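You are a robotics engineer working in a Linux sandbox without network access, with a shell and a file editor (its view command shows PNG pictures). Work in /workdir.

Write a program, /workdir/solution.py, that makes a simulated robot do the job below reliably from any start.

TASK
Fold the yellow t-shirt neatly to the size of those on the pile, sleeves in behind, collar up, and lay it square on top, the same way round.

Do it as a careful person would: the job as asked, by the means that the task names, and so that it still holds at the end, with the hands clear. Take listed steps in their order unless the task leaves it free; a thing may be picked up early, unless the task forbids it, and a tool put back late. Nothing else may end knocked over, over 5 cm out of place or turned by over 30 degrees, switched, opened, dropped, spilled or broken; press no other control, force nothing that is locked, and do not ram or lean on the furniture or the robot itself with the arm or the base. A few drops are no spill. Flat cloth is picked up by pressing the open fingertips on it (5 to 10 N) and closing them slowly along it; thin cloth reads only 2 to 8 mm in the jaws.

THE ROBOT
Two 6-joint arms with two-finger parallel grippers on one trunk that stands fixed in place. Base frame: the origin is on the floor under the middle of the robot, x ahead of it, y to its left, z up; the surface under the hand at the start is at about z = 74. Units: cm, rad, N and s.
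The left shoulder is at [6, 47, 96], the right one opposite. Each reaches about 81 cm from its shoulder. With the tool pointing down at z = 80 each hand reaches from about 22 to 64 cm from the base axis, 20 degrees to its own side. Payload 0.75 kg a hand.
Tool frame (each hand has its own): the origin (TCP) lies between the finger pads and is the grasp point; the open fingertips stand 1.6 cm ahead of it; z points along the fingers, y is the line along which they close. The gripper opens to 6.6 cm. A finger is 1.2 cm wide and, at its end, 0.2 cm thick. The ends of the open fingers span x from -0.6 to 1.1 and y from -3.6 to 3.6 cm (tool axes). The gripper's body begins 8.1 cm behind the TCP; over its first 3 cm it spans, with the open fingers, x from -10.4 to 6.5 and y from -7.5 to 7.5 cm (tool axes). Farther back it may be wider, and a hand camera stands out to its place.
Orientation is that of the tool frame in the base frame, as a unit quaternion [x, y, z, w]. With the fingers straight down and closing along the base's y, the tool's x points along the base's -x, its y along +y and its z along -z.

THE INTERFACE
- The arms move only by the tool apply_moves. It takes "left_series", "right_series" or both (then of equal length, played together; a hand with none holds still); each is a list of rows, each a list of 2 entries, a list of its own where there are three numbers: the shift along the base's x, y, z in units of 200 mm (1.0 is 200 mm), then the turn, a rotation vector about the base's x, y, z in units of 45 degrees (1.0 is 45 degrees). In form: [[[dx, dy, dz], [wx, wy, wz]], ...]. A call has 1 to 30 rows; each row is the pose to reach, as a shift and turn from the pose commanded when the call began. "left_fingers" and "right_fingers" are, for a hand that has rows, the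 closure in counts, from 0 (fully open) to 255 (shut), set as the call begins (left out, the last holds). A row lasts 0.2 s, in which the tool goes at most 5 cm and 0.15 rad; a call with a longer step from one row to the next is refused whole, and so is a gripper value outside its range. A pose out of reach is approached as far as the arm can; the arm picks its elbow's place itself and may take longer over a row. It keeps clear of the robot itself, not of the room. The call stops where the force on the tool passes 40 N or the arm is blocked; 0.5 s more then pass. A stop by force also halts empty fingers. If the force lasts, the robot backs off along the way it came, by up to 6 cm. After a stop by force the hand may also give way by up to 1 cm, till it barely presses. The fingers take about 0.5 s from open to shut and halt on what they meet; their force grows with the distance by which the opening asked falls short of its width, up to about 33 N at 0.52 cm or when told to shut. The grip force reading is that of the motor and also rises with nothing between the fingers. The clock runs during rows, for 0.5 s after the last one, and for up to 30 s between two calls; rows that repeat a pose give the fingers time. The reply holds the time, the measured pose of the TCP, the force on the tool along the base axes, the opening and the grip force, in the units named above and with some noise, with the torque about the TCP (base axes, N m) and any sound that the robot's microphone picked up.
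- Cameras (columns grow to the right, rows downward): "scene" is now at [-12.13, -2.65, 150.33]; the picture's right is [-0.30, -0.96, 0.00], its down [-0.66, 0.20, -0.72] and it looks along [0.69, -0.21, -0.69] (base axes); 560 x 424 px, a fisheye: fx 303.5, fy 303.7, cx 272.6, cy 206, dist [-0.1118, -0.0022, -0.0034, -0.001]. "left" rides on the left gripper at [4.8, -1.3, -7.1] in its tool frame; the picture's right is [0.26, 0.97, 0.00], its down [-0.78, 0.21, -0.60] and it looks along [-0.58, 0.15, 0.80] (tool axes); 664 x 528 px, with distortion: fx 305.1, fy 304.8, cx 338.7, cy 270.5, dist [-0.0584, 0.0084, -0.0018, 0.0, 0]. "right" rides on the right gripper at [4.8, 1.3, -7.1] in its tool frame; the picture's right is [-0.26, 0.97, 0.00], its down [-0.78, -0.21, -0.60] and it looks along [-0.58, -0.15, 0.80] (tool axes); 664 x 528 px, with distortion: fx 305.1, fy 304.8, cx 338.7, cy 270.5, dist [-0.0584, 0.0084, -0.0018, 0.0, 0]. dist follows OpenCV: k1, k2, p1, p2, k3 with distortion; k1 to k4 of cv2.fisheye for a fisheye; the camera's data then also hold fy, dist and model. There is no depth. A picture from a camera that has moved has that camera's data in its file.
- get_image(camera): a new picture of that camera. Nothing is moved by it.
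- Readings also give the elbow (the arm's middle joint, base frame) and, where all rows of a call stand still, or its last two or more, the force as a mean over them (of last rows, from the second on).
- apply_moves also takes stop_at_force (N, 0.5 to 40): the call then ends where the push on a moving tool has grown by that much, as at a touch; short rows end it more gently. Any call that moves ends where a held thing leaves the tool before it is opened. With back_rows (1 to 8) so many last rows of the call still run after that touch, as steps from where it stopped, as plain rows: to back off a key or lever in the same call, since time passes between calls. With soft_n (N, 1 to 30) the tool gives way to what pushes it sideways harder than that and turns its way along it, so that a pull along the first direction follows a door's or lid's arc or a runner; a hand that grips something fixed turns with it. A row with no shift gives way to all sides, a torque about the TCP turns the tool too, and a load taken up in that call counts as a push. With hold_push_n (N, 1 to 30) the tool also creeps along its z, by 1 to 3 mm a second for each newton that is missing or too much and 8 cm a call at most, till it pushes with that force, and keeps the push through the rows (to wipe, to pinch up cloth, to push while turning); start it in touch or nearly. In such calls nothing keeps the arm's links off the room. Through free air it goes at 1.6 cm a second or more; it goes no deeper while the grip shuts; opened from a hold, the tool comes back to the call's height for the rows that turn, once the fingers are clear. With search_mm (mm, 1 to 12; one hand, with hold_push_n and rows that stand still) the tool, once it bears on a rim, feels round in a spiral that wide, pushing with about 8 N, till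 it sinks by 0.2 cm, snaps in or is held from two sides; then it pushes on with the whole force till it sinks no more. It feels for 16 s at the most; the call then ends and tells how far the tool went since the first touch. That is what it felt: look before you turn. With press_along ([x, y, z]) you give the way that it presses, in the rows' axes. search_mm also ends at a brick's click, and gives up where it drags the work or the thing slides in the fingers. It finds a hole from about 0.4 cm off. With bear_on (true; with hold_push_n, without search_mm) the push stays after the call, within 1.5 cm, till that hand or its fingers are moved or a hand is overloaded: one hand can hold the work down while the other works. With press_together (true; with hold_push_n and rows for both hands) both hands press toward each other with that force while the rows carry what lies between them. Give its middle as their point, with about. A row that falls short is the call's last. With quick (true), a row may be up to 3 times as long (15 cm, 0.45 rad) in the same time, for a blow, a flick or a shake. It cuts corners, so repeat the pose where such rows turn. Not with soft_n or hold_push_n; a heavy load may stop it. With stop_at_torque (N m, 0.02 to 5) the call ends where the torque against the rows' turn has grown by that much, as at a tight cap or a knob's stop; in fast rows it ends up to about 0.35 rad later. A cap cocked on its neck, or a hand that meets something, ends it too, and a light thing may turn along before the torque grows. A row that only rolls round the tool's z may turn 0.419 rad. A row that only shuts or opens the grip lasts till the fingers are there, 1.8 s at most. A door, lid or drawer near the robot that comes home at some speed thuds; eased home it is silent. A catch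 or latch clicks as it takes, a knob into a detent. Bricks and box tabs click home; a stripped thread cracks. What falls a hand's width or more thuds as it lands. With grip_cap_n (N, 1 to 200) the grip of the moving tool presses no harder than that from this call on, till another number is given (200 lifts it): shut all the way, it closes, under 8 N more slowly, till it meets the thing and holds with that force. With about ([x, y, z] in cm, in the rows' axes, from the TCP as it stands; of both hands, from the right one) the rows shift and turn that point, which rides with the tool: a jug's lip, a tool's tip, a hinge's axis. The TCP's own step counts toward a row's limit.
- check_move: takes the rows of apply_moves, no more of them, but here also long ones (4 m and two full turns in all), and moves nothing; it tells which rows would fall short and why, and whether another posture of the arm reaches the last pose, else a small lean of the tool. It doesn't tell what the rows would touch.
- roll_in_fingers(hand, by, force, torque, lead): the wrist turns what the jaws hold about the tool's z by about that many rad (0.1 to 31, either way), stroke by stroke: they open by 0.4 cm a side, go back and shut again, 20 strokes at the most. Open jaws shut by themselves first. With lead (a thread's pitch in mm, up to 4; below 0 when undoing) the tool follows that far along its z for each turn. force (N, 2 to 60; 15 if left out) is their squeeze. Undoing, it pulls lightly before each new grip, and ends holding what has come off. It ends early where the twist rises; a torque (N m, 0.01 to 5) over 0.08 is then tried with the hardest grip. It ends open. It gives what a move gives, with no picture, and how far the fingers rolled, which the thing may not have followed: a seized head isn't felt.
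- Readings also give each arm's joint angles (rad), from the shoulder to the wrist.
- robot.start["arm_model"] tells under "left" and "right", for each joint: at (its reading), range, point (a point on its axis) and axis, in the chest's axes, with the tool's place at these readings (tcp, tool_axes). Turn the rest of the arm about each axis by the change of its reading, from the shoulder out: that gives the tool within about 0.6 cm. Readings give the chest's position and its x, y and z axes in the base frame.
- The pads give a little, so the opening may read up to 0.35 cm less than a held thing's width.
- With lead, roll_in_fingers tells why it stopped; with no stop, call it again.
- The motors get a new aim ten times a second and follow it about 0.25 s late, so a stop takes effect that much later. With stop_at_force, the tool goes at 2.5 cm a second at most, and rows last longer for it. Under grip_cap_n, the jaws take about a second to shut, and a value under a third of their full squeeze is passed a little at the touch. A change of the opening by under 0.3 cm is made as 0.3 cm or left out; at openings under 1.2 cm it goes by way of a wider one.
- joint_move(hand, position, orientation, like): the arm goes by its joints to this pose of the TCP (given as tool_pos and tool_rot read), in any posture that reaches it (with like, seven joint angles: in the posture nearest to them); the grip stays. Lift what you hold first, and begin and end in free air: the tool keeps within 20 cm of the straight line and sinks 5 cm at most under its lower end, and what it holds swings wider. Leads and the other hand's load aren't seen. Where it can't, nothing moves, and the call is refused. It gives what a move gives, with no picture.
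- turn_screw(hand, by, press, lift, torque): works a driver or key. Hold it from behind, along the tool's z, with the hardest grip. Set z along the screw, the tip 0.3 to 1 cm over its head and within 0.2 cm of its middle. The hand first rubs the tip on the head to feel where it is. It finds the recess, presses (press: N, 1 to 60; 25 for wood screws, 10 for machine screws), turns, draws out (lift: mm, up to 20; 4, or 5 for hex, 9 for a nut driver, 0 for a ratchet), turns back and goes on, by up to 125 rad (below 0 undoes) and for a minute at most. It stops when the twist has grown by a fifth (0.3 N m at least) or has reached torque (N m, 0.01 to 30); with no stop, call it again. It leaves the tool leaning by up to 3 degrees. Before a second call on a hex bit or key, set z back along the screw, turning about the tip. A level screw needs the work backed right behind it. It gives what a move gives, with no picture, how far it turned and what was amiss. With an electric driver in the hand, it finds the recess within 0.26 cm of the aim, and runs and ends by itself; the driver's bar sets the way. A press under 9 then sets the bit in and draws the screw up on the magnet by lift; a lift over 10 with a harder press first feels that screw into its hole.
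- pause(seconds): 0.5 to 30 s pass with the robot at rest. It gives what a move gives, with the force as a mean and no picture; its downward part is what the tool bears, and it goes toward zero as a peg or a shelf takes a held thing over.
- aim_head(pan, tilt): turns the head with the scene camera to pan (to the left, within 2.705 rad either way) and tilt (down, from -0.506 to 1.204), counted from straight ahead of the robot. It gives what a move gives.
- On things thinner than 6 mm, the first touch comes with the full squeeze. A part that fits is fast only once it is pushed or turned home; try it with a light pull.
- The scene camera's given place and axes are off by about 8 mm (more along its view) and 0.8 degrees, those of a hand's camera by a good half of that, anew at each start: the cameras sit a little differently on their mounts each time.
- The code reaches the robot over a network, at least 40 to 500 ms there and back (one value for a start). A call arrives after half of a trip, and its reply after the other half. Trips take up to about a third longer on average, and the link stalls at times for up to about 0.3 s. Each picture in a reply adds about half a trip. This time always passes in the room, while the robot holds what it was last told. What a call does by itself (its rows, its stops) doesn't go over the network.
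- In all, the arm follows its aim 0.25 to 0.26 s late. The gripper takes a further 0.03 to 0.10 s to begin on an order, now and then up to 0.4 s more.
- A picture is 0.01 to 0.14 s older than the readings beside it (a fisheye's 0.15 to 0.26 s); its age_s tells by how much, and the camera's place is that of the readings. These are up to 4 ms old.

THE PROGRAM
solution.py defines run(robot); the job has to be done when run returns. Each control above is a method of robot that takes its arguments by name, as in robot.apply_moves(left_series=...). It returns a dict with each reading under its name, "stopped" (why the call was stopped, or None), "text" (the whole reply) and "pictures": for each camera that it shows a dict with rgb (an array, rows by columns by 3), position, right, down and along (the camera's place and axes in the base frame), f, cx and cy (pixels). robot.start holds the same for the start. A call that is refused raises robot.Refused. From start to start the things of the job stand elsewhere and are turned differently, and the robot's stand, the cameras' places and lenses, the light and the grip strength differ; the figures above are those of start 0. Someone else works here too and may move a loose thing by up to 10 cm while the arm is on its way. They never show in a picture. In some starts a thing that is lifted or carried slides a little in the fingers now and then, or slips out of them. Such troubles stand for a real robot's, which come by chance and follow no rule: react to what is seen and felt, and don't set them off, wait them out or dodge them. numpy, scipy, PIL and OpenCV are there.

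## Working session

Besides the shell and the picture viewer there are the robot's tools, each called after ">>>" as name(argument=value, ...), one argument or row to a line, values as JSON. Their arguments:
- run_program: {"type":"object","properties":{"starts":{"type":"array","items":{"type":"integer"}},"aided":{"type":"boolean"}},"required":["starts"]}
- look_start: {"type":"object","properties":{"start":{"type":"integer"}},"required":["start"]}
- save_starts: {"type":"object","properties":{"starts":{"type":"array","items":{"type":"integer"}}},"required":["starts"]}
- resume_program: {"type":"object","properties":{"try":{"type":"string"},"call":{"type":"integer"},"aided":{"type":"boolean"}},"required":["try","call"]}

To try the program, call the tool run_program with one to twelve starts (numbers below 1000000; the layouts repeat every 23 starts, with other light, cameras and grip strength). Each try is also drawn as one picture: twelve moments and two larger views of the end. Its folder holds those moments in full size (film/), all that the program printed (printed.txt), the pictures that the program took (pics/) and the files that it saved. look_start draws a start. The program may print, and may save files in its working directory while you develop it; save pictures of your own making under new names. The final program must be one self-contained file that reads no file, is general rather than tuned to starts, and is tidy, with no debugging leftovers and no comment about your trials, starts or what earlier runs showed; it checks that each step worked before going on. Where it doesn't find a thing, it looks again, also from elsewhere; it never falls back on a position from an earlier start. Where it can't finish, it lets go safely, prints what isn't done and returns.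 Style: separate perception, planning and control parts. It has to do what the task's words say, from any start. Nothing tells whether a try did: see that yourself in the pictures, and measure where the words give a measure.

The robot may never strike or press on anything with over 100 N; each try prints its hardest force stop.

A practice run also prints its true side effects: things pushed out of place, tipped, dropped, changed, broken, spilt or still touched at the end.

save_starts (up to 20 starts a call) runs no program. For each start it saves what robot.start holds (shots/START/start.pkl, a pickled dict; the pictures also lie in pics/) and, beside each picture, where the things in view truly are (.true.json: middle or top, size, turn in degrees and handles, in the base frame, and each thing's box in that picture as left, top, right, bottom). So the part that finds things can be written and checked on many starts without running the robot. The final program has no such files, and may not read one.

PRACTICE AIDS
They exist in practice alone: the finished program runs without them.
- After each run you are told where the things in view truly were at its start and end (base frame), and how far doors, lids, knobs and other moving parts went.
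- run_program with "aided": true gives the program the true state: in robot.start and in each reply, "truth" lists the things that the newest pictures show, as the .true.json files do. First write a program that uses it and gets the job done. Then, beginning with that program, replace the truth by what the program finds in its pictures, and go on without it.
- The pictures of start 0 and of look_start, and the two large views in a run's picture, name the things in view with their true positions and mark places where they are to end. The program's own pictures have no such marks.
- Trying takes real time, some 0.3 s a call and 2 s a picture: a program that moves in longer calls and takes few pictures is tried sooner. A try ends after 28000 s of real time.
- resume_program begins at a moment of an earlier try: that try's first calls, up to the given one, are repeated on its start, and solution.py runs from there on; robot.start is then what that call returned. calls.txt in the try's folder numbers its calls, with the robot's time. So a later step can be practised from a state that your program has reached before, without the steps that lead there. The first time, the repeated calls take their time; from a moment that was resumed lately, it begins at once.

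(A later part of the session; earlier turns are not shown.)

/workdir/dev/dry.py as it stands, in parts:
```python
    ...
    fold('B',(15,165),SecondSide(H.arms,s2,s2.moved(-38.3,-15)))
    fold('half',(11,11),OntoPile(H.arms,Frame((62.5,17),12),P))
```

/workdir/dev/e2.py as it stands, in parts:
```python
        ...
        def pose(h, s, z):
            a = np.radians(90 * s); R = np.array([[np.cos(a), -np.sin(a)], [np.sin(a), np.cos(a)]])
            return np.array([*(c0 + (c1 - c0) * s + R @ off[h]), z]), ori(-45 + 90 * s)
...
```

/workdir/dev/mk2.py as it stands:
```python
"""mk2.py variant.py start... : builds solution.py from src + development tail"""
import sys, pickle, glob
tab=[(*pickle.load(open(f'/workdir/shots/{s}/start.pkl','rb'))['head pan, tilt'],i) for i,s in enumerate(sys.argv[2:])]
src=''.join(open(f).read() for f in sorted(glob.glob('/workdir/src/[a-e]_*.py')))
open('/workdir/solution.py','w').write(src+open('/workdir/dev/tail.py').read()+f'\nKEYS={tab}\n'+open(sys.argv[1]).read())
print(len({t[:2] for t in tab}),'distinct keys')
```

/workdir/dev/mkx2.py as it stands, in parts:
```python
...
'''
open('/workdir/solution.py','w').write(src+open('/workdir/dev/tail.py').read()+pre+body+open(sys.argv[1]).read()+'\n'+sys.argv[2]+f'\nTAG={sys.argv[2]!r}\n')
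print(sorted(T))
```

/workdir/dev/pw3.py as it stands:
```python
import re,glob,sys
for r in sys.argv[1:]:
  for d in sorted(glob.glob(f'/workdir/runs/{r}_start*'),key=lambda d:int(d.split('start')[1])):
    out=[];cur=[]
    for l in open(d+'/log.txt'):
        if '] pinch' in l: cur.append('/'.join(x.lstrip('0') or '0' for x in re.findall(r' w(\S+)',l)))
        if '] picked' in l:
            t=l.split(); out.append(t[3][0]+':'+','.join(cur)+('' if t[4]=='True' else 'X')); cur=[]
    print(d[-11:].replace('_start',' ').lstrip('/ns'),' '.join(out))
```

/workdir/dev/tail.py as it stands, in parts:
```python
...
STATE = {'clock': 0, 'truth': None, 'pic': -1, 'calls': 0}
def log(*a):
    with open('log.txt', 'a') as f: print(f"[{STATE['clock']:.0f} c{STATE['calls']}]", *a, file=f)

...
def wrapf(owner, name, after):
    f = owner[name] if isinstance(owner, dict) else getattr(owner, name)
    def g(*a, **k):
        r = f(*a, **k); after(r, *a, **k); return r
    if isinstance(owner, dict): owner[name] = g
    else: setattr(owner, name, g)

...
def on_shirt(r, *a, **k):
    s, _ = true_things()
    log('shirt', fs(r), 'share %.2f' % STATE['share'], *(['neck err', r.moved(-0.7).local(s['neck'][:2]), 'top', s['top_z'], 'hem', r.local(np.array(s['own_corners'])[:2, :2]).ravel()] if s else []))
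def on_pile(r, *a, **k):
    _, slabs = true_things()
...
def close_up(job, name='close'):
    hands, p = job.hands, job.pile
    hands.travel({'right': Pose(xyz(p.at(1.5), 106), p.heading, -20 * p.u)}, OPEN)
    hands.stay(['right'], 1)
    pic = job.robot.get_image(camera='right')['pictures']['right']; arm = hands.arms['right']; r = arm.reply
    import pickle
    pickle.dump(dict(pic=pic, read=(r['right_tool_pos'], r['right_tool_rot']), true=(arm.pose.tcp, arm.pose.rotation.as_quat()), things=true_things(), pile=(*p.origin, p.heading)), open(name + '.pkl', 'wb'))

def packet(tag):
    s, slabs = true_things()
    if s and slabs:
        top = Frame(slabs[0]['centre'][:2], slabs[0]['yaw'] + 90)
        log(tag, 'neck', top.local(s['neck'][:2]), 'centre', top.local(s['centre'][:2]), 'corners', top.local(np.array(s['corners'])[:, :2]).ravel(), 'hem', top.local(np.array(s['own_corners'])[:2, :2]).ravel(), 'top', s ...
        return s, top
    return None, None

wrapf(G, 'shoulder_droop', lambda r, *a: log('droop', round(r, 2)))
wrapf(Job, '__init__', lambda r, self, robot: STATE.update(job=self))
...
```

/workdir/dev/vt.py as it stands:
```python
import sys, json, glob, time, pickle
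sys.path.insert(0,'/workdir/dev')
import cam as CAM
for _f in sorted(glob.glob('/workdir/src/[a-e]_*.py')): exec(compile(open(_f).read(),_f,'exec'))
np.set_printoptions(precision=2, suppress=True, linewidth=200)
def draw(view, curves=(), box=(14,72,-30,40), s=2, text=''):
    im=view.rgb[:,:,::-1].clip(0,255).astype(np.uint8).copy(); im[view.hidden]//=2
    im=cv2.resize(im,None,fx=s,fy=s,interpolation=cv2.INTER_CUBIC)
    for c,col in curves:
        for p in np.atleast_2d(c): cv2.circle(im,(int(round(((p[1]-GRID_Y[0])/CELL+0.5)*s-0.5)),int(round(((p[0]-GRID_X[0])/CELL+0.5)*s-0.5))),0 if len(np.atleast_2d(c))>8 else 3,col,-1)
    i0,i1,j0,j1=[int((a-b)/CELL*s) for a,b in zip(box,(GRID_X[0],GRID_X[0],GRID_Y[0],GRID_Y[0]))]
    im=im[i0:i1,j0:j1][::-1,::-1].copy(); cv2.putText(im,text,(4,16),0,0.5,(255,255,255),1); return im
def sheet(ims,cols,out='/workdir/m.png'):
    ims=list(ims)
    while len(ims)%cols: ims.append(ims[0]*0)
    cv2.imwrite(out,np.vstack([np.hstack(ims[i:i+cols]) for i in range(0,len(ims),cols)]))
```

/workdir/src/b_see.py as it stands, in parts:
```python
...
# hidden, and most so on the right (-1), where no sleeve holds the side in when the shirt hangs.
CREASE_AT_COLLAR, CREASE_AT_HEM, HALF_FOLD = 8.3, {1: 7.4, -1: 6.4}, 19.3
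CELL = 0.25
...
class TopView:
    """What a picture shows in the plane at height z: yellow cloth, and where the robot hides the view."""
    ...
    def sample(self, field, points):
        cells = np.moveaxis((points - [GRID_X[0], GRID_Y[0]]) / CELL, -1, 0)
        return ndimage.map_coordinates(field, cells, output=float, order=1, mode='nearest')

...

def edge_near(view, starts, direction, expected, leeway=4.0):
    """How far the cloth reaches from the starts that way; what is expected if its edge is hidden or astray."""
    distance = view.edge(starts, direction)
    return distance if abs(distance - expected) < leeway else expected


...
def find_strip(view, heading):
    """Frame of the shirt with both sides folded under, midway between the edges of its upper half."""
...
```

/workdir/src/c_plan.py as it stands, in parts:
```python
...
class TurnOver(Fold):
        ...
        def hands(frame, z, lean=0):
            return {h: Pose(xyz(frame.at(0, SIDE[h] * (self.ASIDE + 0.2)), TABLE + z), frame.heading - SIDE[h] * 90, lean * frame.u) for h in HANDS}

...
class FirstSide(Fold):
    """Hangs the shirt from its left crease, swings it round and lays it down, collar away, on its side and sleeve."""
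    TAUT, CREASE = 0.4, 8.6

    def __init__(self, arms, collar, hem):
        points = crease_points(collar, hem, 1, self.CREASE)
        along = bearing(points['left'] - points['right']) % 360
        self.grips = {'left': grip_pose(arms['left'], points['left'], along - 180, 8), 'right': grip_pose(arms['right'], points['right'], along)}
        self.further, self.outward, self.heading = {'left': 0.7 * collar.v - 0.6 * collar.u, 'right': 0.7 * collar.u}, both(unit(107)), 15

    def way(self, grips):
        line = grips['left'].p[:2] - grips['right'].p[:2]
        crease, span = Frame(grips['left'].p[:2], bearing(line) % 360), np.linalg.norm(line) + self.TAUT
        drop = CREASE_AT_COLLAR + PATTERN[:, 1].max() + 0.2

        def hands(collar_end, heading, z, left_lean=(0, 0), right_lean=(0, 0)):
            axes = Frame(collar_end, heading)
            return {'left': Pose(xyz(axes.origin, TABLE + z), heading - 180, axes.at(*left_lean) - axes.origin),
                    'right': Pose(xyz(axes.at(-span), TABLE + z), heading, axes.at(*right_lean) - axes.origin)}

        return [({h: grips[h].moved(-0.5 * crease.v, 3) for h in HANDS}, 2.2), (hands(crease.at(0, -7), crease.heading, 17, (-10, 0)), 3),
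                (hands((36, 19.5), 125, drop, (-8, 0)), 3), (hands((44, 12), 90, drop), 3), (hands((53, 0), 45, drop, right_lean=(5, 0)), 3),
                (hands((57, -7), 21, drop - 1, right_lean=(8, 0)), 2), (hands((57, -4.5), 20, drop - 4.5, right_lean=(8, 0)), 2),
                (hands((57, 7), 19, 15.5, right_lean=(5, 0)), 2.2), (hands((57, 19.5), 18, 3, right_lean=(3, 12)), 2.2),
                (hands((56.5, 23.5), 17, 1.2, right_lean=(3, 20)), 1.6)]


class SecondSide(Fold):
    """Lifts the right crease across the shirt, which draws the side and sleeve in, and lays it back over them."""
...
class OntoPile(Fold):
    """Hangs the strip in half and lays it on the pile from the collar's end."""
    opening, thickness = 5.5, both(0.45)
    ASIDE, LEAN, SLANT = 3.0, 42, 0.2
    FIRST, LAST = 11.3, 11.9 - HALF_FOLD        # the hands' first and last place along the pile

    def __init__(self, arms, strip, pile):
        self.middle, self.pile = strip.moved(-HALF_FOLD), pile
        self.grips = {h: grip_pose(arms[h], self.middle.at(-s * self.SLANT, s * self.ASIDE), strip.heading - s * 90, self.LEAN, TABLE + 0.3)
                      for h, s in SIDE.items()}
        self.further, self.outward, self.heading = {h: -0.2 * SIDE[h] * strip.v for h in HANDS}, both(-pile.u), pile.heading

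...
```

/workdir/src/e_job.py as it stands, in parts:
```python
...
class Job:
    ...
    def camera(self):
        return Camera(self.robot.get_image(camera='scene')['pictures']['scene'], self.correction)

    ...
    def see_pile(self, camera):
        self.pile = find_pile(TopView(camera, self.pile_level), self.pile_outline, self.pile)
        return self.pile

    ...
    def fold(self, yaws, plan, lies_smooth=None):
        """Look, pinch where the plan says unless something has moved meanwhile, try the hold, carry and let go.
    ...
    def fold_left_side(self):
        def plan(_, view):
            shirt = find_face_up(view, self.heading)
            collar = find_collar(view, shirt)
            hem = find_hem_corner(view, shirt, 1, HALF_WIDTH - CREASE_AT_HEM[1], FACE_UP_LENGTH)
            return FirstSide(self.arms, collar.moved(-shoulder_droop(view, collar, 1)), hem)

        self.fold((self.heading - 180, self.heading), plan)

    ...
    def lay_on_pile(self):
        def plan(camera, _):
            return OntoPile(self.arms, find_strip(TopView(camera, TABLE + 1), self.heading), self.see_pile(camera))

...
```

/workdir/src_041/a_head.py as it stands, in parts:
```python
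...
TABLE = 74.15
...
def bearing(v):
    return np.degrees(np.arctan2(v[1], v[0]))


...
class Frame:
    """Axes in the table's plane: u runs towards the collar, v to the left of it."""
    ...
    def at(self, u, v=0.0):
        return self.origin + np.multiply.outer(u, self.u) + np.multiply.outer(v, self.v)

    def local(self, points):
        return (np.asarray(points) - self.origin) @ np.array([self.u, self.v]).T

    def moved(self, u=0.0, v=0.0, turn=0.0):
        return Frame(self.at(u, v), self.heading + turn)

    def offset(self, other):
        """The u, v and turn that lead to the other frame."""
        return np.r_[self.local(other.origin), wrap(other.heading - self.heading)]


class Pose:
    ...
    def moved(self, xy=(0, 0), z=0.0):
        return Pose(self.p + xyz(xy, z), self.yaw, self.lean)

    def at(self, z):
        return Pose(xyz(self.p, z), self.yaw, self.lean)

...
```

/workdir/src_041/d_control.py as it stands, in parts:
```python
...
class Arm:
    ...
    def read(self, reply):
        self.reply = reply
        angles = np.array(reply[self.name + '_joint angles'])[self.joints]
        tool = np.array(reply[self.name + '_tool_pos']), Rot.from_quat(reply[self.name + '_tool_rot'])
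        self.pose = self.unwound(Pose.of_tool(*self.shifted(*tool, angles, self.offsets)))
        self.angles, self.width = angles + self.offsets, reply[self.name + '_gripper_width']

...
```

View /workdir/m.png

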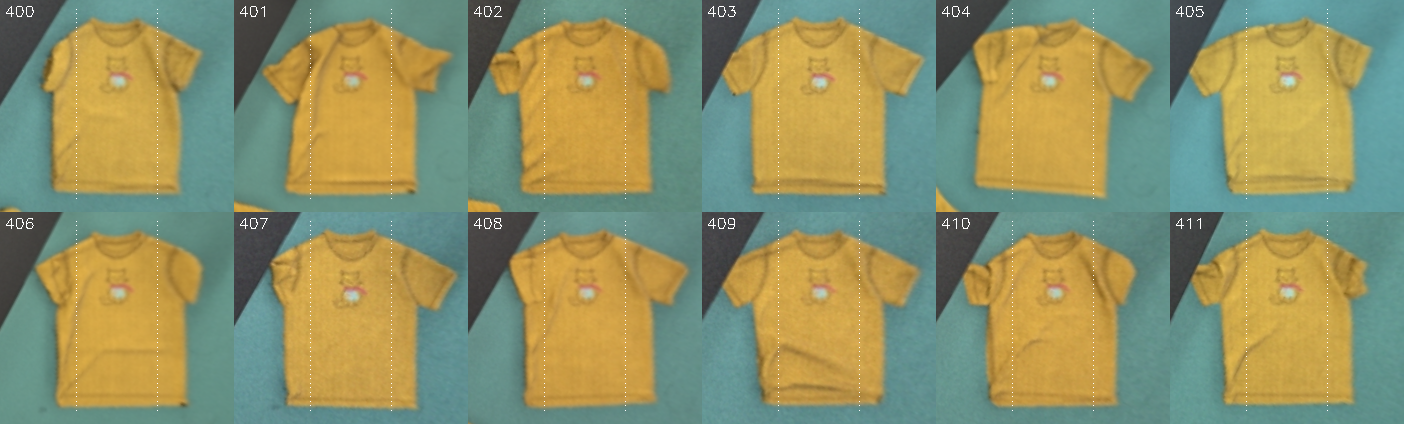

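```bash
cd /workdir; python - <<'E'
def sub(f,a,b,n=1):
    s=open(f).read(); assert s.count(a)==n,(a,s.count(a)); open(f,'w').write(s.replace(a,b))
sub('src/b_see.py',"{1: 7.4, -1: 6.4}","{1: 7.4, -1: 7.2}")
sub('src/b_see.py',"def edge_near(",'''def cloth_beyond(view, start, end):
    """The area (cm2) of cloth that sticks out to the left of a crease."""
    u, v = np.meshgrid(np.arange(0, np.linalg.norm(end - start), 0.5), np.arange(2.5, 8, 0.5))
    return np.sum(view.sample(view.depth, Frame(start, bearing(end - start)).at(u, v)) > 0) / 4


def edge_near(''')
sub('src/c_plan.py',"    TAUT, CREASE = 0.4, 8.6\n","    TAUT, CREASE, laying = 0.4, 8.6, 5\n    PATH = ((3.2, 16.5), (11.7, 12.5), (14.7, 6.5))\n")
sub('src/c_plan.py',"""(hands((57, 7), 19, 15.5, right_lean=(5, 0)), 2.2), (hands((57, 19.5)""","""*((hands((57, y), 19, z, right_lean=(5, 0)), 2.2) for y, z in self.PATH), (hands((57, 19.5)""")
sub('src/e_job.py',"        self.fold((self.heading - 180, self.heading), plan)","""        def lies_under(view, _):
            return cloth_beyond(view, self.arms['right'].pose.p[:2], self.arms['left'].pose.p[:2]) < 3

        self.fold((self.heading - 180, self.heading), plan, lies_under)""")
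sub('src/e_job.py',"""            return OntoPile(self.arms, find_strip(TopView(camera, TABLE + 1), self.heading), self.see_pile(camera))""",
"""            return OntoPile(self.arms, find_strip(TopView(camera, TABLE + 1), self.heading), self.see_pile(camera), self.home)""")
sub('src/c_plan.py',"""    def __init__(self, arms, strip, pile):
        self.middle, self.pile = strip.moved(-HALF_FOLD), pile
""","""    NUDGE = 0.6                                 # sliding the pile home moves the shirt on it that way

    def __init__(self, arms, strip, pile, home):
        self.middle, self.pile = strip.moved(-HALF_FOLD), pile.moved(0, -np.clip(pile.offset(home)[1] / 5, -1, 1) * self.NUDGE)
""")
sub('src/c_plan.py',"3.0, 42, 0.2","3.0, 42, 0.15")
sub('dev/tail.py',"r.local(np.array(s['own_corners'])[:2, :2]).ravel()] if s else []))","r.local(np.array(s['own_corners'])[:2, :2]).ravel()] if s else []))\n    if s: log('tips', r.local(np.array(s['own_corners'])[2:, :2]).ravel())")
sub('dev/tail.py',"wrapf(G, 'shoulder_droop'","wrapf(G, 'cloth_beyond', lambda r, *a: log('beyond', r))\nwrapf(G, 'shoulder_droop'")
E
cat > dev/w15.py <<'E'
USE_TRUTH = False
def variant(v):
    if v % 2 == 0: FirstSide.PATH, FirstSide.laying = ((7, 15.5),), 3
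    if v // 2 % 2: CREASE_AT_HEM.update({1: 7.9, -1: 7.8}); FirstSide.CREASE = SecondSide.CREASE = 8.4
    return dict(V=v)
#---
wrapf(Job, 'lay_on_pile', lambda r, job: close_up(job, 'before'))
wrapf(Hands, 'pick_up', lambda r, self, fold, t: STATE.update(fold=fold))
def held(r, self, way):
    if isinstance(STATE['fold'], OntoPile): STATE['job'].camera(); packet('held')
wrapf(Hands, 'carry', held)
E
sed -i 's/Frame((62.5,17),12),P))/Frame((62.5,17),12),P,P))/' dev/dry.py; cd dev; python dry.py w15.py 1 3 2>&1 | grep -v grips | cut -c1-200
```

```text
3
  calib t=9 cpu=0.1 ljoint:28,1 lmount:14.9 lreach:7.1 llean:-65 lq5:52 rjoint:28,1 rmount:14.9 rreach:7.1 rlean:-65 rq5:52
  flip t=41 cpu=0.3 ljoint:0,1 lmount:1.6 lreach:1.2 llean:-65 lq5:24 rjoint:21,4 rmount:1.6 rreach:1.2 rlean:-65 rq5:35
  A t=76 cpu=0.3 ljoint:11,1 lmount:3.4 lreach:1.2 llean:-61 lq5:24 rjoint:5,1 rmount:2.9 rreach:1.2 rlean:-33 rq5:54
  B t=101 cpu=0.3 ljoint:2,1 lmount:19.5 lreach:1.2 llean:-40 lq5:41 rjoint:12,1 rmount:5.4 rreach:1.2 rlean:-21 rq5:57
  half t=132 cpu=0.3 ljoint:13,1 lmount:4.4 lreach:1.2 llean:-66 lq5:27 rjoint:4,1 rmount:2.8 rreach:1.2 rlean:-46 rq5:33
```

>>> save_starts(
  starts=[412,413,414,415,416,417,418,419,420,421,422],
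)

```text
shots/412: start.pkl, pics/000_scene.true.json, pics/000_right.true.json, pics/000_left.true.json
shots/413: start.pkl, pics/000_scene.true.json, pics/000_right.true.json, pics/000_left.true.json
shots/414: start.pkl, pics/000_scene.true.json, pics/000_right.true.json, pics/000_left.true.json
shots/415: start.pkl, pics/000_scene.true.json, pics/000_right.true.json, pics/000_left.true.json
shots/416: start.pkl, pics/000_scene.true.json, pics/000_right.true.json, pics/000_left.true.json
shots/417: start.pkl, pics/000_scene.true.json, pics/000_right.true.json, pics/000_left.true.json
shots/418: start.pkl, pics/000_scene.true.json, pics/000_right.true.json, pics/000_left.true.json
shots/419: start.pkl, pics/000_scene.true.json, pics/000_right.true.json, pics/000_left.true.json
shots/420: start.pkl, pics/000_scene.true.json, pics/000_right.true.json, pics/000_left.true.json
shots/421: start.pkl, pics/000_scene.true.json, pics/000_right.true.json, pics/000_left.true.json
shots/422: start.pkl, pics/000_scene.true.json, pics/000_right.true.json, pics/000_left.true.json
```

```bash
cd /workdir/dev; python mk2.py w15.py 401 412 413 414 415 416 417 418 419 420 421 422
```

```text
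12 distinct keys
```

>>> run_program(
  starts=[401,412,413,414,415,416,417,418,419,420,421,422],
  aided=true,
)

```text
start 401: the program ran to its end; ended at 224 s after 116 calls; force stops 0; side effects: none; picture: runs/048_start401/film.png
truly, at the start (base frame, cm): yellow t-shirt middle [41.4, 14.4, 74.2], its own corners (two of the hem, then the upper outer ends) [[20.1, 0.5, 74.2], [21.8, 30.5, 74.2], [52.8, 36.8, 74.3], [50.2, -9.2, 74.3]], the middle of its top edge [59.4, 13.4, 74.2], 100% lying open; folded yellow t-shirt middle [34.7, -26.8, 77.0], turned -81.0 degrees; folded yellow t-shirt middle [35.4, -27.0, 75.0], turned -83.0 degrees
truly, at the end (base frame, cm): yellow t-shirt middle [33.2, -27.1, 79.3], its own corners (two of the hem, then the upper outer ends) [[39.1, -20.8, 78.7], [40.2, -32.3, 78.5], [38.9, -24.0, 79.0], [40.6, -24.6, 78.3]], the middle of its top edge [44.1, -27.3, 78.2], 31% lying open; folded yellow t-shirt middle [34.4, -27.5, 77.0], turned -86.0 degrees; folded yellow t-shirt middle [35.0, -26.1, 75.0], turned -84.0 degrees

start 412: the program ran to its end; ended at 266 s after 142 calls; force stops 0; side effects: none; picture: runs/048_start412/film.png
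truly, at the start (base frame, cm): yellow t-shirt middle [45.6, 4.0, 74.2], its own corners (two of the hem, then the upper outer ends) [[25.1, -11.1, 74.2], [25.1, 19.1, 74.3], [55.7, 27.0, 74.3], [55.7, -19.0, 74.3]], the middle of its top edge [63.6, 4.0, 74.2], 100% lying open; folded yellow t-shirt middle [35.4, -27.4, 77.0], turned -100.0 degrees; folded yellow t-shirt middle [35.7, -28.2, 75.0], turned -103.0 degrees
truly, at the end (base frame, cm): yellow t-shirt middle [33.2, -27.1, 79.2], its own corners (two of the hem, then the upper outer ends) [[40.4, -22.9, 78.8], [37.7, -34.4, 79.4], [38.7, -25.2, 79.2], [39.0, -27.4, 78.3]], the middle of its top edge [44.1, -28.1, 78.2], 32% lying open; folded yellow t-shirt middle [34.3, -27.5, 77.0], turned -96.0 degrees; folded yellow t-shirt middle [35.6, -27.4, 75.0], turned -95.0 degrees

start 413: the program ran to its end; ended at 267 s after 131 calls; force stops 0; side effects: none; picture: runs/048_start413/film.png
truly, at the start (base frame, cm): yellow t-shirt middle [50.6, -11.0, 74.2], its own corners (two of the hem, then the upper outer ends) [[30.1, -26.1, 74.2], [30.1, 4.1, 74.3], [60.7, 12.0, 74.3], [60.7, -34.0, 74.3]], the middle of its top edge [68.6, -11.0, 74.2], 100% lying open; folded yellow t-shirt middle [49.2, -47.7, 77.0], turned -78.0 degrees; folded yellow t-shirt middle [49.9, -47.9, 75.0], turned -80.0 degrees
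truly, at the end (base frame, cm): yellow t-shirt middle [47.8, -46.9, 79.3], its own corners (two of the hem, then the upper outer ends) [[55.0, -40.8, 79.0], [55.6, -53.5, 78.6], [53.1, -43.2, 78.8], [52.4, -46.6, 78.6]], the middle of its top edge [58.1, -43.9, 78.2], 32% lying open; folded yellow t-shirt middle [49.0, -47.0, 77.0], turned -79.0 degrees; folded yellow t-shirt middle [49.5, -45.0, 75.0], turned -77.0 degrees

start 414: the program ran to its end; ended at 251 s after 133 calls; force stops 0; side effects: none; picture: runs/048_start414/film.png
truly, at the start (base frame, cm): yellow t-shirt middle [50.6, -11.0, 74.2], its own corners (two of the hem, then the upper outer ends) [[30.1, -26.1, 74.2], [30.1, 4.1, 74.3], [60.7, 12.0, 74.3], [60.7, -34.0, 74.3]], the middle of its top edge [68.6, -11.0, 74.2], 100% lying open; folded yellow t-shirt middle [45.3, -44.9, 77.0], turned -90.0 degrees; folded yellow t-shirt middle [45.9, -45.5, 75.0], turned -93.0 degrees
truly, at the end (base frame, cm): yellow t-shirt middle [43.4, -43.5, 79.4], its own corners (two of the hem, then the upper outer ends) [[49.6, -37.8, 79.4], [51.1, -49.6, 78.3], [49.5, -39.7, 80.0], [49.5, -41.2, 79.0]], the middle of its top edge [54.3, -43.4, 78.2], 30% lying open; folded yellow t-shirt middle [44.7, -44.1, 77.0], turned -90.0 degrees; folded yellow t-shirt middle [45.3, -42.6, 75.0], turned -87.0 degrees

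start 415: the program ran to its end; ended at 257 s after 144 calls; force stops 0; side effects: none; picture: runs/048_start415/film.png
truly, at the start (base frame, cm): yellow t-shirt middle [40.6, -6.0, 74.2], its own corners (two of the hem, then the upper outer ends) [[20.1, -21.1, 74.2], [20.1, 9.1, 74.3], [50.7, 17.0, 74.3], [50.7, -29.0, 74.3]], the middle of its top edge [58.6, -6.0, 74.2], 100% lying open; folded yellow t-shirt middle [33.6, -38.9, 77.0], turned -92.0 degrees; folded yellow t-shirt middle [34.1, -39.6, 75.0], turned -95.0 degrees
truly, at the end (base frame, cm): yellow t-shirt middle [32.9, -38.4, 79.3], its own corners (two of the hem, then the upper outer ends) [[38.8, -30.0, 78.7], [39.7, -44.6, 78.4], [39.5, -35.9, 79.0], [40.0, -37.1, 78.2]], the middle of its top edge [43.5, -40.0, 77.7], 32% lying open; folded yellow t-shirt middle [33.1, -38.5, 77.0], turned -88.0 degrees; folded yellow t-shirt middle [34.0, -37.0, 75.0], turned -88.0 degrees

start 416: the program ran to its end; ended at 240 s after 128 calls; force stops 0; side effects: none; picture: runs/048_start416/film.png
truly, at the start (base frame, cm): yellow t-shirt middle [50.6, 9.0, 74.2], its own corners (two of the hem, then the upper outer ends) [[30.1, -6.1, 74.2], [30.1, 24.1, 74.3], [60.7, 32.0, 74.3], [60.7, -14.0, 74.3]], the middle of its top edge [68.6, 9.0, 74.2], 100% lying open; folded yellow t-shirt middle [44.1, -27.0, 77.0], turned -72.0 degrees; folded yellow t-shirt middle [44.8, -27.1, 75.0], turned -74.0 degrees
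truly, at the end (base frame, cm): yellow t-shirt middle [43.0, -26.3, 79.4], its own corners (two of the hem, then the upper outer ends) [[48.1, -17.0, 78.7], [50.8, -29.9, 78.5], [47.7, -20.6, 79.3], [49.8, -24.2, 78.3]], the middle of its top edge [52.3, -22.8, 78.3], 28% lying open; folded yellow t-shirt middle [43.6, -26.4, 77.0], turned -65.0 degrees; folded yellow t-shirt middle [44.4, -25.8, 75.0], turned -67.0 degrees

start 417: the program ran to its end; ended at 225 s after 131 calls; force stops 0; side effects: none; picture: runs/048_start417/film.png
truly, at the start (base frame, cm): yellow t-shirt middle [45.6, -6.0, 74.2], its own corners (two of the hem, then the upper outer ends) [[25.1, -21.1, 74.2], [25.1, 9.1, 74.3], [55.7, 17.0, 74.3], [55.7, -29.0, 74.3]], the middle of its top edge [63.6, -6.0, 74.2], 100% lying open; folded yellow t-shirt middle [41.4, -41.6, 77.0], turned -72.0 degrees; folded yellow t-shirt middle [42.2, -41.7, 75.0], turned -75.0 degrees
truly, at the end (base frame, cm): yellow t-shirt middle [40.8, -41.3, 79.4], its own corners (two of the hem, then the upper outer ends) [[44.3, -34.4, 78.5], [49.6, -50.0, 79.5], [44.8, -36.6, 79.1], [46.5, -40.9, 78.5]], the middle of its top edge [51.9, -39.8, 77.9], 32% lying open; folded yellow t-shirt middle [41.5, -41.3, 77.0], turned -71.0 degrees; folded yellow t-shirt middle [41.7, -39.9, 75.0], turned -72.0 degrees

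start 418: the program ran to its end; ended at 260 s after 131 calls; force stops 0; side effects: none; picture: runs/048_start418/film.png
truly, at the start (base frame, cm): yellow t-shirt middle [45.6, -6.0, 74.2], its own corners (two of the hem, then the upper outer ends) [[25.1, -21.1, 74.2], [25.1, 9.1, 74.3], [55.7, 17.0, 74.3], [55.7, -29.0, 74.3]], the middle of its top edge [63.6, -6.0, 74.2], 100% lying open; folded yellow t-shirt middle [35.7, -41.7, 77.0], turned -95.0 degrees; folded yellow t-shirt middle [36.2, -42.4, 75.0], turned -97.0 degrees
truly, at the end (base frame, cm): yellow t-shirt middle [35.4, -40.9, 79.3], its own corners (two of the hem, then the upper outer ends) [[40.5, -35.5, 78.2], [38.4, -49.3, 78.8], [42.4, -37.1, 78.9], [42.2, -38.9, 78.2]], the middle of its top edge [46.6, -41.7, 77.2], 32% lying open; folded yellow t-shirt middle [36.0, -41.5, 77.0], turned -92.0 degrees; folded yellow t-shirt middle [36.7, -40.1, 75.0], turned -90.0 degrees

start 419: the program ran to its end; ended at 214 s after 117 calls; force stops 0; side effects: none; picture: runs/048_start419/film.png
truly, at the start (base frame, cm): yellow t-shirt middle [45.6, 9.0, 74.2], its own corners (two of the hem, then the upper outer ends) [[25.1, -6.1, 74.2], [25.1, 24.1, 74.3], [55.7, 32.0, 74.3], [55.7, -14.0, 74.3]], the middle of its top edge [63.6, 9.0, 74.2], 100% lying open; folded yellow t-shirt middle [39.4, -26.5, 77.0], turned -60.0 degrees; folded yellow t-shirt middle [40.1, -26.8, 75.0], turned -63.0 degrees
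truly, at the end (base frame, cm): yellow t-shirt middle [37.8, -24.5, 79.4], its own corners (two of the hem, then the upper outer ends) [[41.4, -15.9, 78.7], [44.6, -27.9, 78.8], [43.2, -18.9, 79.2], [42.6, -21.8, 78.5]], the middle of its top edge [48.2, -20.9, 78.0], 31% lying open; folded yellow t-shirt middle [38.8, -24.8, 77.0], turned -67.0 degrees; folded yellow t-shirt middle [39.3, -24.2, 75.0], turned -65.0 degrees

start 420: the program ran to its end; ended at 226 s after 125 calls; force stops 0; side effects: none; picture: runs/048_start420/film.png
truly, at the start (base frame, cm): yellow t-shirt middle [45.6, 4.0, 74.2], its own corners (two of the hem, then the upper outer ends) [[25.1, -11.1, 74.2], [25.1, 19.1, 74.3], [55.7, 27.0, 74.3], [55.7, -19.0, 74.3]], the middle of its top edge [63.6, 4.0, 74.2], 100% lying open; folded yellow t-shirt middle [36.8, -29.3, 77.0], turned -95.0 degrees; folded yellow t-shirt middle [37.2, -30.0, 75.0], turned -98.0 degrees
truly, at the end (base frame, cm): yellow t-shirt middle [36.5, -29.3, 79.3], its own corners (two of the hem, then the upper outer ends) [[43.1, -23.1, 78.7], [41.6, -35.5, 78.5], [43.8, -26.9, 79.6], [43.3, -30.0, 78.2]], the middle of its top edge [47.3, -30.9, 77.6], 32% lying open; folded yellow t-shirt middle [37.0, -29.1, 77.0], turned -93.0 degrees; folded yellow t-shirt middle [37.6, -28.3, 75.0], turned -93.0 degrees

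start 421: the program ran to its end; ended at 317 s after 185 calls; force stops 0; side effects: none; picture: runs/048_start421/film.png
truly, at the start (base frame, cm): yellow t-shirt middle [40.6, -1.0, 74.2], its own corners (two of the hem, then the upper outer ends) [[20.1, -16.1, 74.2], [20.1, 14.1, 74.3], [50.7, 22.0, 74.3], [50.7, -24.0, 74.3]], the middle of its top edge [58.6, -1.0, 74.2], 100% lying open; folded yellow t-shirt middle [28.9, -31.0, 77.0], turned -90.0 degrees; folded yellow t-shirt middle [29.5, -31.7, 75.0], turned -93.0 degrees
truly, at the end (base frame, cm): yellow t-shirt middle [29.2, -30.2, 79.5], its own corners (two of the hem, then the upper outer ends) [[36.1, -24.6, 79.4], [35.0, -34.6, 79.3], [35.0, -30.9, 78.2], [34.9, -29.0, 78.3]], the middle of its top edge [40.4, -30.2, 78.0], 31% lying open; folded yellow t-shirt middle [30.0, -30.3, 77.0], turned -91.0 degrees; folded yellow t-shirt middle [30.9, -29.0, 75.0], turned -89.0 degrees

start 422: the program ran to its end; ended at 260 s after 150 calls; force stops 0; side effects: none; picture: runs/048_start422/film.png
truly, at the start (base frame, cm): yellow t-shirt middle [50.5, 13.2, 74.2], its own corners (two of the hem, then the upper outer ends) [[30.0, -1.9, 74.2], [29.9, 28.2, 74.2], [60.5, 36.3, 74.3], [60.7, -9.8, 74.3]], the middle of its top edge [68.5, 13.3, 74.2], 100% lying open; folded yellow t-shirt middle [49.7, -25.7, 77.0], turned -83.0 degrees; folded yellow t-shirt middle [50.4, -26.0, 75.0], turned -86.0 degrees
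truly, at the end (base frame, cm): yellow t-shirt middle [49.8, -24.7, 79.3], its own corners (two of the hem, then the upper outer ends) [[57.4, -18.0, 78.7], [57.8, -30.9, 78.4], [54.0, -20.0, 79.9], [55.3, -25.5, 78.7]], the middle of its top edge [59.7, -21.5, 78.3], 30% lying open; folded yellow t-shirt middle [50.6, -24.9, 77.0], turned -78.0 degrees; folded yellow t-shirt middle [51.2, -23.3, 75.0], turned -78.0 degrees
```

```bash
cd /workdir/dev; T=END M=4 python t12.py 048; python pw3.py 048; cat > tips.py <<'E'
import sys,re,glob
for r in sys.argv[1:]:
  for d in sorted(glob.glob(f'/workdir/runs/{r}_start*')):
    L=open(d+'/log.txt').read().splitlines(); V=[l for l in L if '] variant' in l][0].split()[3]
    i=[k for k,l in enumerate(L) if 'picked FirstSide True' in l][-1]; T=[l for l in L[i:] if '] tips' in l]; H=[l for l in L[i:] if '] shirt' in l]
    print(d[-3:],'V',V,'droop',*[l.split()[-1] for l in L if '] droop' in l],'beyond',*[l.split()[-1] for l in L if '] beyond' in l],'| F tipL',T[0].split('[')[-1][:-1].split()[3],'hemL',H[0].split('[')[-1][:-1].split()[1],'| S tips',*T[-1].split('[')[-1][:-1].split()[1::2],'top',H[-1].split('top')[1].split()[0])
E
python tips.py 048; python sv.py 048 12 3 4.5;  cp ../m.png ../m2.png; python cu.py 048 close; grep -h STOP ../runs/048*/log.txt | cut -c1-200; python -c "
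import cv2,numpy as np
a=cv2.imread('/workdir/m2.png'); b=cv2.imread('/workdir/m.png'); w=max(a.shape[1],b.shape[1])
p=lambda x:np.pad(x,((0,0),(0,w-x.shape[1]),(0,0)))
cv2.imwrite('/workdir/m.png',np.vstack([p(a),p(b)]))"
```

```text
048 V start far near  farc nearc neckv necku nearu  sL    sR   hemL  hemR  hemu   top
  0 401  20.4  14.2   0.2  -0.3  -0.5   9.7 -10.2   1.8  -1.6   6.4  -5.2   5.3  82.0
  4 415  20.5  15.2  -0.8   0.6  -1.9  10.3  -9.0   3.8  -4.2   8.3  -6.3   6.2  81.9
  8 419  18.5  14.6   0.8   0.5  -0.1  10.2  -9.7   3.1  -2.6   7.2  -5.1   5.0  82.1
  1 412  18.9  16.5   0.4   0.2   0.4   9.8  -9.8   2.6  -2.7   5.2  -6.5   4.8  81.8
  5 416  17.2  14.5   0.1   0.7  -0.4   9.4  -9.2   2.3  -3.4   6.6  -6.2   6.5  81.8
  9 420  18.8  14.9  -0.4   0.0  -1.3  10.4  -9.7   3.1  -1.6   6.3  -6.2   5.3  81.6
  2 413  19.4  16.5   0.6   0.7   1.3   9.5  -9.6   3.3  -1.4   4.9  -7.6   6.2  82.1
  6 417  18.6  14.4  -0.1   1.1  -2.0  10.3  -9.4   2.8  -2.9   5.6 -10.9   4.8  82.2
 10 421  17.5  16.3   0.4  -0.9   0.3  10.4  -8.8   3.6  -3.6   5.8  -4.2   5.5  82.5
  3 414  17.5  16.1   0.2  -0.3   0.7   9.6  -9.9   3.8  -3.1   6.3  -5.5   5.7  82.1
  7 418  19.9  16.0   1.6  -0.1   0.2  10.6  -9.2   5.2  -3.0   6.2  -7.7   3.5  82.0
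 11 422  17.5  15.4   0.8   0.1   1.4   9.6  -9.4   3.4  -2.6   5.3  -7.4   6.9  81.6
med  0   20.4  14.6   0.2   0.5  -0.5  10.2  -9.7   3.1  -2.6   7.2  -5.2   5.3  82.0
med  1   18.8  14.9   0.1   0.2  -0.4   9.8  -9.7   2.6  -2.7   6.3  -6.2   5.3  81.8
med  2   18.6  16.3   0.4   0.7   0.3  10.3  -9.4   3.3  -2.9   5.6  -7.6   5.5  82.2
med  3   17.5  16.0   0.8  -0.1   0.7   9.6  -9.4   3.8  -3.0   6.2  -7.4   5.7  82.0
48 401 D:.32/.32 T:.24/.24 F:.4/.36 S:.48/.56 O:.84/.64
48 412 T:.24/.24 F:.43/.48 S:.4/.42 O:.57/.56
48 413 T:.22/.22 F:.4/.43 S:.43/.54 O:.65/.79
48 414 T:.22/.22 F:.44/.5 S:.42/.48 O:.84/.8
48 415 D:.32/.38 T:.27/.24 F:.43/.57 S:.35/.46 O:.43/.51,.59/.51
48 416 T:.29/.23 F:.47/.47 S:.55/.59 O:.66/.62
48 417 T:.19/.24 F:.43/.38 S:.46/.43 O:.51/.43,.51/.51
48 418 T:.26/.24 F:.51/.48 S:.37/.4 O:.55/.55
48 419 T:.26/.33 F:.48/.46 S:.5/.36 O:.81/.5
48 420 T:.27/.23 F:.39/.43 S:.47/.47 O:.7/.43,.66/.66
48 421 D:.41/.3 T:.23/.16,.23/.48 F:.53/.44 S:.3/.37,.32/.37,.39/.37 O:.53/.53
48 422 T:.26/.38 F:.46/.43 S:.68/.38 O:.69/.58
401 V 0 droop 0.21 0.32 0.01 beyond 0.0 | F tipL -0.3 hemL 0.9 | S tips 1.6 0.6 top 77.1
412 V 1 droop 0.93 0.94 0.07 beyond 0.0 | F tipL 1.1 hemL 2.7 | S tips 1.1 1.7 top 76.8
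413 V 2 droop 0.15 0.18 0.0 beyond 0.0 | F tipL -3.1 hemL 2.5 | S tips 1.9 -3.1 top 76.4
414 V 3 droop 0.89 0.94 0.0 beyond 0.0 | F tipL -1.6 hemL 2.9 | S tips 2.9 -1.7 top 76.6
415 V 4 droop 0.0 0.03 0.05 beyond 0.0 | F tipL -2.5 hemL 2.7 | S tips 1.9 -2. top 76.8
416 V 5 droop 0.47 0.4 0.0 beyond 0.0 | F tipL -3. hemL 2.7 | S tips 2.9 -2.9 top 76.6
417 V 6 droop 0.4 0.45 0.11 beyond 0.0 | F tipL -3.5 hemL 3.1 | S tips 1.8 -3.9 top 77.0
418 V 7 droop 0.18 0.33 0.0 beyond 0.0 | F tipL -2.1 hemL 4.7 | S tips 4.5 -2.5 top 77.0
419 V 8 droop 0.23 0.33 0.07 beyond 0.0 | F tipL -2.7 hemL 2. | S tips 2.7 -2.3 top 76.9
420 V 9 droop 0.28 0.49 0.25 beyond 0.0 | F tipL -0.8 hemL 2.6 | S tips 2.6 -1.6 top 76.5
421 V 10 droop 0.94 0.97 0.06 beyond 4.0 0.0 | F tipL -1.2 hemL 3.5 | S tips 1.4 -0.7 top 76.9
422 V 11 droop 0.39 0.38 0.0 beyond 0.0 | F tipL -2.5 hemL 2.7 | S tips 2.6 -4.1 top 76.9
 401 [9.1 8.9 8.6 8.1 7.9 7.8 7.7 7.1] [8.9 8.8 8.4 8.  7.6 7.2 6.8 6.5] len 38.0
 412 [8.8 8.7 8.5 8.2 7.8 7.5 7.  6.3] [8.9 8.7 8.3 8.2 8.1 8.1 8.3 8.4] len 37.7
 413 [8.9 8.8 8.6 8.3 8.3 8.2 7.9 7.6] [8.5 8.9 8.6 8.1 8.  7.7 7.7 7.8] len 38.2
 414 [8.2 8.4 8.  8.1 8.3 8.4 8.2 8.2] [8.2 8.5 8.1 8.2 8.2 8.3 8.3 8.6] len 38.2
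 415 [8.8 8.7 8.3 7.9 7.7 7.8 7.9 8.2] [8.7 8.5 8.2 7.8 7.6 7.6 7.6 7.3] len 38.4
 416 [7.8 7.8 7.5 7.3 7.2 7.  6.7 6.3] [7.7 7.7 7.5 7.3 7.1 6.9 6.8 7.6] len 38.7
 417 [7.9 7.9 7.5 7.5 7.7 8.  8.  7.5] [7.9 7.8 7.8 7.5 7.5 7.7 7.7 8. ] len 36.7
 418 [8.2 8.1 7.8 7.7 7.9 8.1 8.1 6.8] [8.5 8.  7.9 7.8 7.9 8.2 8.5 8.5] len 36.8
 419 [8.5 8.4 7.8 7.7 7.9 8.  8.  7.8] [8.6 8.5 8.2 8.  7.6 7.2 7.1 6.8] len 37.8
 420 [8.  7.9 7.6 7.5 7.5 8.  8.1 8. ] [7.8 7.8 7.5 7.4 7.2 7.  7.  6.8] len 37.9
 421 [8.9 8.8 8.3 8.  8.  7.7 7.4 7. ] [8.9 9.  8.4 8.1 8.1 8.  8.1 8.4] len 37.9
 422 [7.8 7.9 7.7 7.8 7.9 7.9 8.1 7.8] [7.8 7.8 7.8 7.9 8.  8.1 8.1 8.3] len 38.7
[19 c12] STOP left hand : row 15 (row 15: the arm would meet the robot's body; short by 0.5 cm and 0.0 rad) l [25.9  7.7 75.2] e[0. 0. 0.] y-90 l1 w2.97 | r [ 25.7 -19.2  74.6] e[0. 0. 0.] y91 l1 w3.0
[174 c98] STOP left hand : row 7 (row 7: the arm would meet the robot's body; short by 1.4 cm and 0.017 rad) l [ 26.3 -25.5  81.3] e[0. 0. 0.] y-64 l51 w0.51 | r [ 28.1 -31.5  81.5] e[0. 0. 0.] y116 l
[176 c101] STOP left hand : row 1 (row 1: the arm would meet the robot's body; short by 1.3 cm and 0.0 rad) l [ 26.3 -25.3  80.9] e[0. 0. 0.] y-63 l50 w2.81 | r [ 26.8 -32.2  81.3] e[0. 0. 0.] y116 l4
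[171 c91] STOP right hand : row 14 (row 14: joint 5 at its end (1 is at the shoulder); short by 0.4 cm and 0.017 rad) l [ 38.   40.  103.4] e[-0.   0.   1.4] y27 l1 w4.97 | r [ 36.5 -15.9 105.3] e[0. 
[34 c22] STOP right hand : row 14 (row 14: the arm would meet the robot's body; short by 0.4 cm and 0.0 rad) l [25.4 12.2 74.8] e[0. 0. 0.] y-90 l1 w2.99 | r [ 25.2 -14.   74.9] e[0. 0. 0.] y90 l1 w2.
```

View /workdir/m.png

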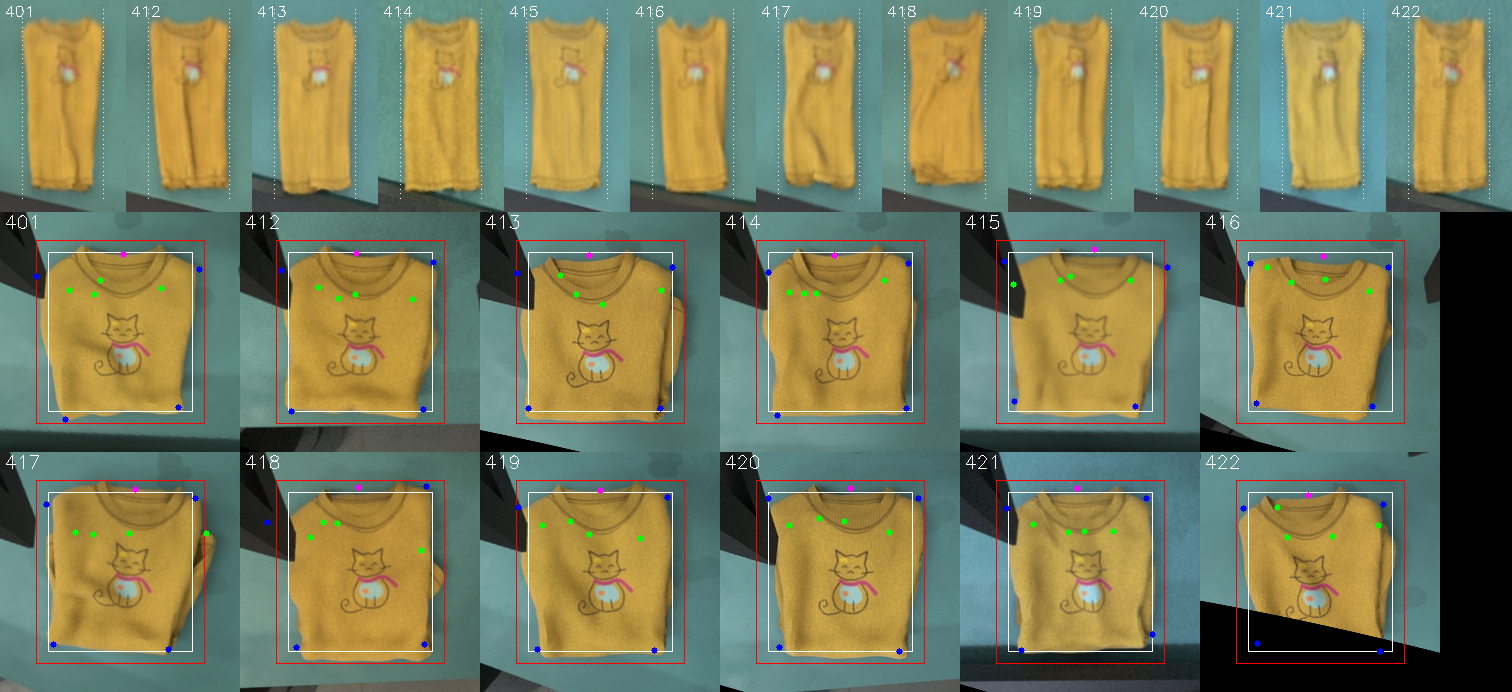

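```bash
cd /workdir; grep -l "row 7: the arm" runs/048*/log.txt; f=$(grep -l "row 7: the arm" runs/048*/log.txt); grep -v tips $f | cut -c1-230 | sed -n '/picked SecondSide/,$p' | head -32
```

```text
runs/048_start417/log.txt
[99 c53] picked SecondSide True 0.43 0.41
[106 c57] laid True l [59.2  9.2 75.1] e[-0.   0.3 -0.3] y11 l40 w0.43 | r [29.3  2.  75.4] e[-0.  -0.   0.2] y196 l6 w0.41
[113 c61] shirt (62.6,16.3,15) share 0.56 neck err [-0.6  0.2] top 77.0 hem [-37.5   2.8 -38.4  -2.9]
[113 c61] collar (61.5,16.5,16) neck err [ 0.4 -0.4]
[113 c61] pile (41.0,-41.0,19) true [ 0.1 -0.7 -1.1] true [ 0.9 -1.1 -4.1]
[113 c61] push way 90 len 18.5 drift 0 turn 2 aside -0.2 side [9.1 0. ]
[127 c70] shoved [ 40.1 -37.8  75. ] 110 aim [ 40.3 -38.1  74.9]
[128 c72] pile (35.0,-28.8,28) true [ 0.  -0.4 -0.9] true [ 0.5 -1.5 -3.9]
[128 c72] push way 90 len 3.7 drift -4 turn -2 aside 1.8 side [10.4 -8.2]
[138 c78] shoved [ 36.9 -35.7  75.1] 107 aim [ 36.4 -35.5  74.9]
[140 c80] pile (33.8,-26.0,26) true [ 0.1 -0.4 -1.4] true [ 0.6 -1.3 -3.4]
[144 c82] shirt (62.7,16.2,15) share 0.55 neck err [-0.7  0.2] top 77.0 hem [-37.6   2.8 -38.5  -2.9]
[144 c82] collar (61.4,16.6,16) neck err [ 0.4 -0.4]
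[144 c82] pile (33.8,-26.0,27) true [ 0.1 -0.4 -1.5] true [ 0.6 -1.3 -3.5]
[152 c86] pinch l [42.1 13.9 74.6] e[0. 0. 0.] y-74 l42 w0.51 | r [43.8  8.7 75.3] e[0. 0. 0.] y102 l47 w0.43
[155 c88] spread ['right']
[160 c91] pinch l [42.1 13.9 74.6] e[ 0.1 -0.  -0. ] y-74 l42 w0.51 | r [44.2  9.4 75.3] e[0. 0. 0.] y101 l48 w0.51
[161 c92] picked OntoPile True 0.51 0.51
[174 c98] STOP left hand : row 7 (row 7: the arm would meet the robot's body; short by 1.4 cm and 0.017 rad) l [ 26.3 -25.5  81.3] e[0. 0. 0.] y-64 l51 w0.51 | r [ 28.1 -31.5  81.5] e[0. 0. 0.] y116 l42 w0.51
[174 c98] laid True l [ 26.3 -25.5  81.3] e[0. 0. 0.] y-64 l51 w0.51 | r [ 28.1 -31.5  81.5] e[0. 0. 0.] y116 l42 w0.51
[174 c99] held neck [10.  -1.3] centre [-0.8  0.5] corners [ 8.1  9.9 -8.1  8.5 -8.  -7.2  8.9 -8.8] hem [ 4.7  6.   4.5 -9.6] top 83.5
[176 c101] STOP left hand : row 1 (row 1: the arm would meet the robot's body; short by 1.3 cm and 0.0 rad) l [ 26.3 -25.3  80.9] e[0. 0. 0.] y-63 l50 w2.81 | r [ 26.8 -32.2  81.3] e[0. 0. 0.] y116 l42 w2.81
[182 c104] outline [-10.1 -12.2] [10.8  9.3]
[182 c104] packet neck [10.1 -1.4] centre [-0.6  0.5] corners [ 8.2 10.  -8.7  8.7 -9.5 -5.8  9.2 -8.9] hem [  4.8   6.    4.8 -10.2] top 82.3 pile moved [ 0.1 -0.4 -1.5]
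[187 c107] push way -90 len 16.3 drift 1 turn -6 aside 0.5 side [8.9 0. ]
[200 c115] shoved [ 35.4 -27.1  74.9] -67 aim [ 35.3 -27.1  74.9]
[203 c117] pile (39.2,-36.6,27) true [ 0.2 -0.2 -1.6] true [ 0.7  0.9 -2.6]
[203 c117] push way -90 len 5.1 drift 0 turn -6 aside 2.0 side [10.2 -3.5]
[214 c124] shoved [ 39.8 -31.   75.2] -73 aim [ 39.5 -31.1  74.9]
[216 c126] pile (41.2,-41.2,21) true [ 0.2 -0.2 -2.3] true [ 0.9  1.1 -3.3]
[220 c128] pile (41.2,-41.2,21) true [ 0.2 -0.2 -2.2] true [ 0.9  1.1 -3.2]
[220 c128] END neck [10.3 -2. ] centre [-0.7  0.2] corners [ 8.5  9.2 -9.1  8.3 -9.7 -6.1  9.1 -9.4] hem [  4.9   5.6   4.8 -10.9] top 82.2
```

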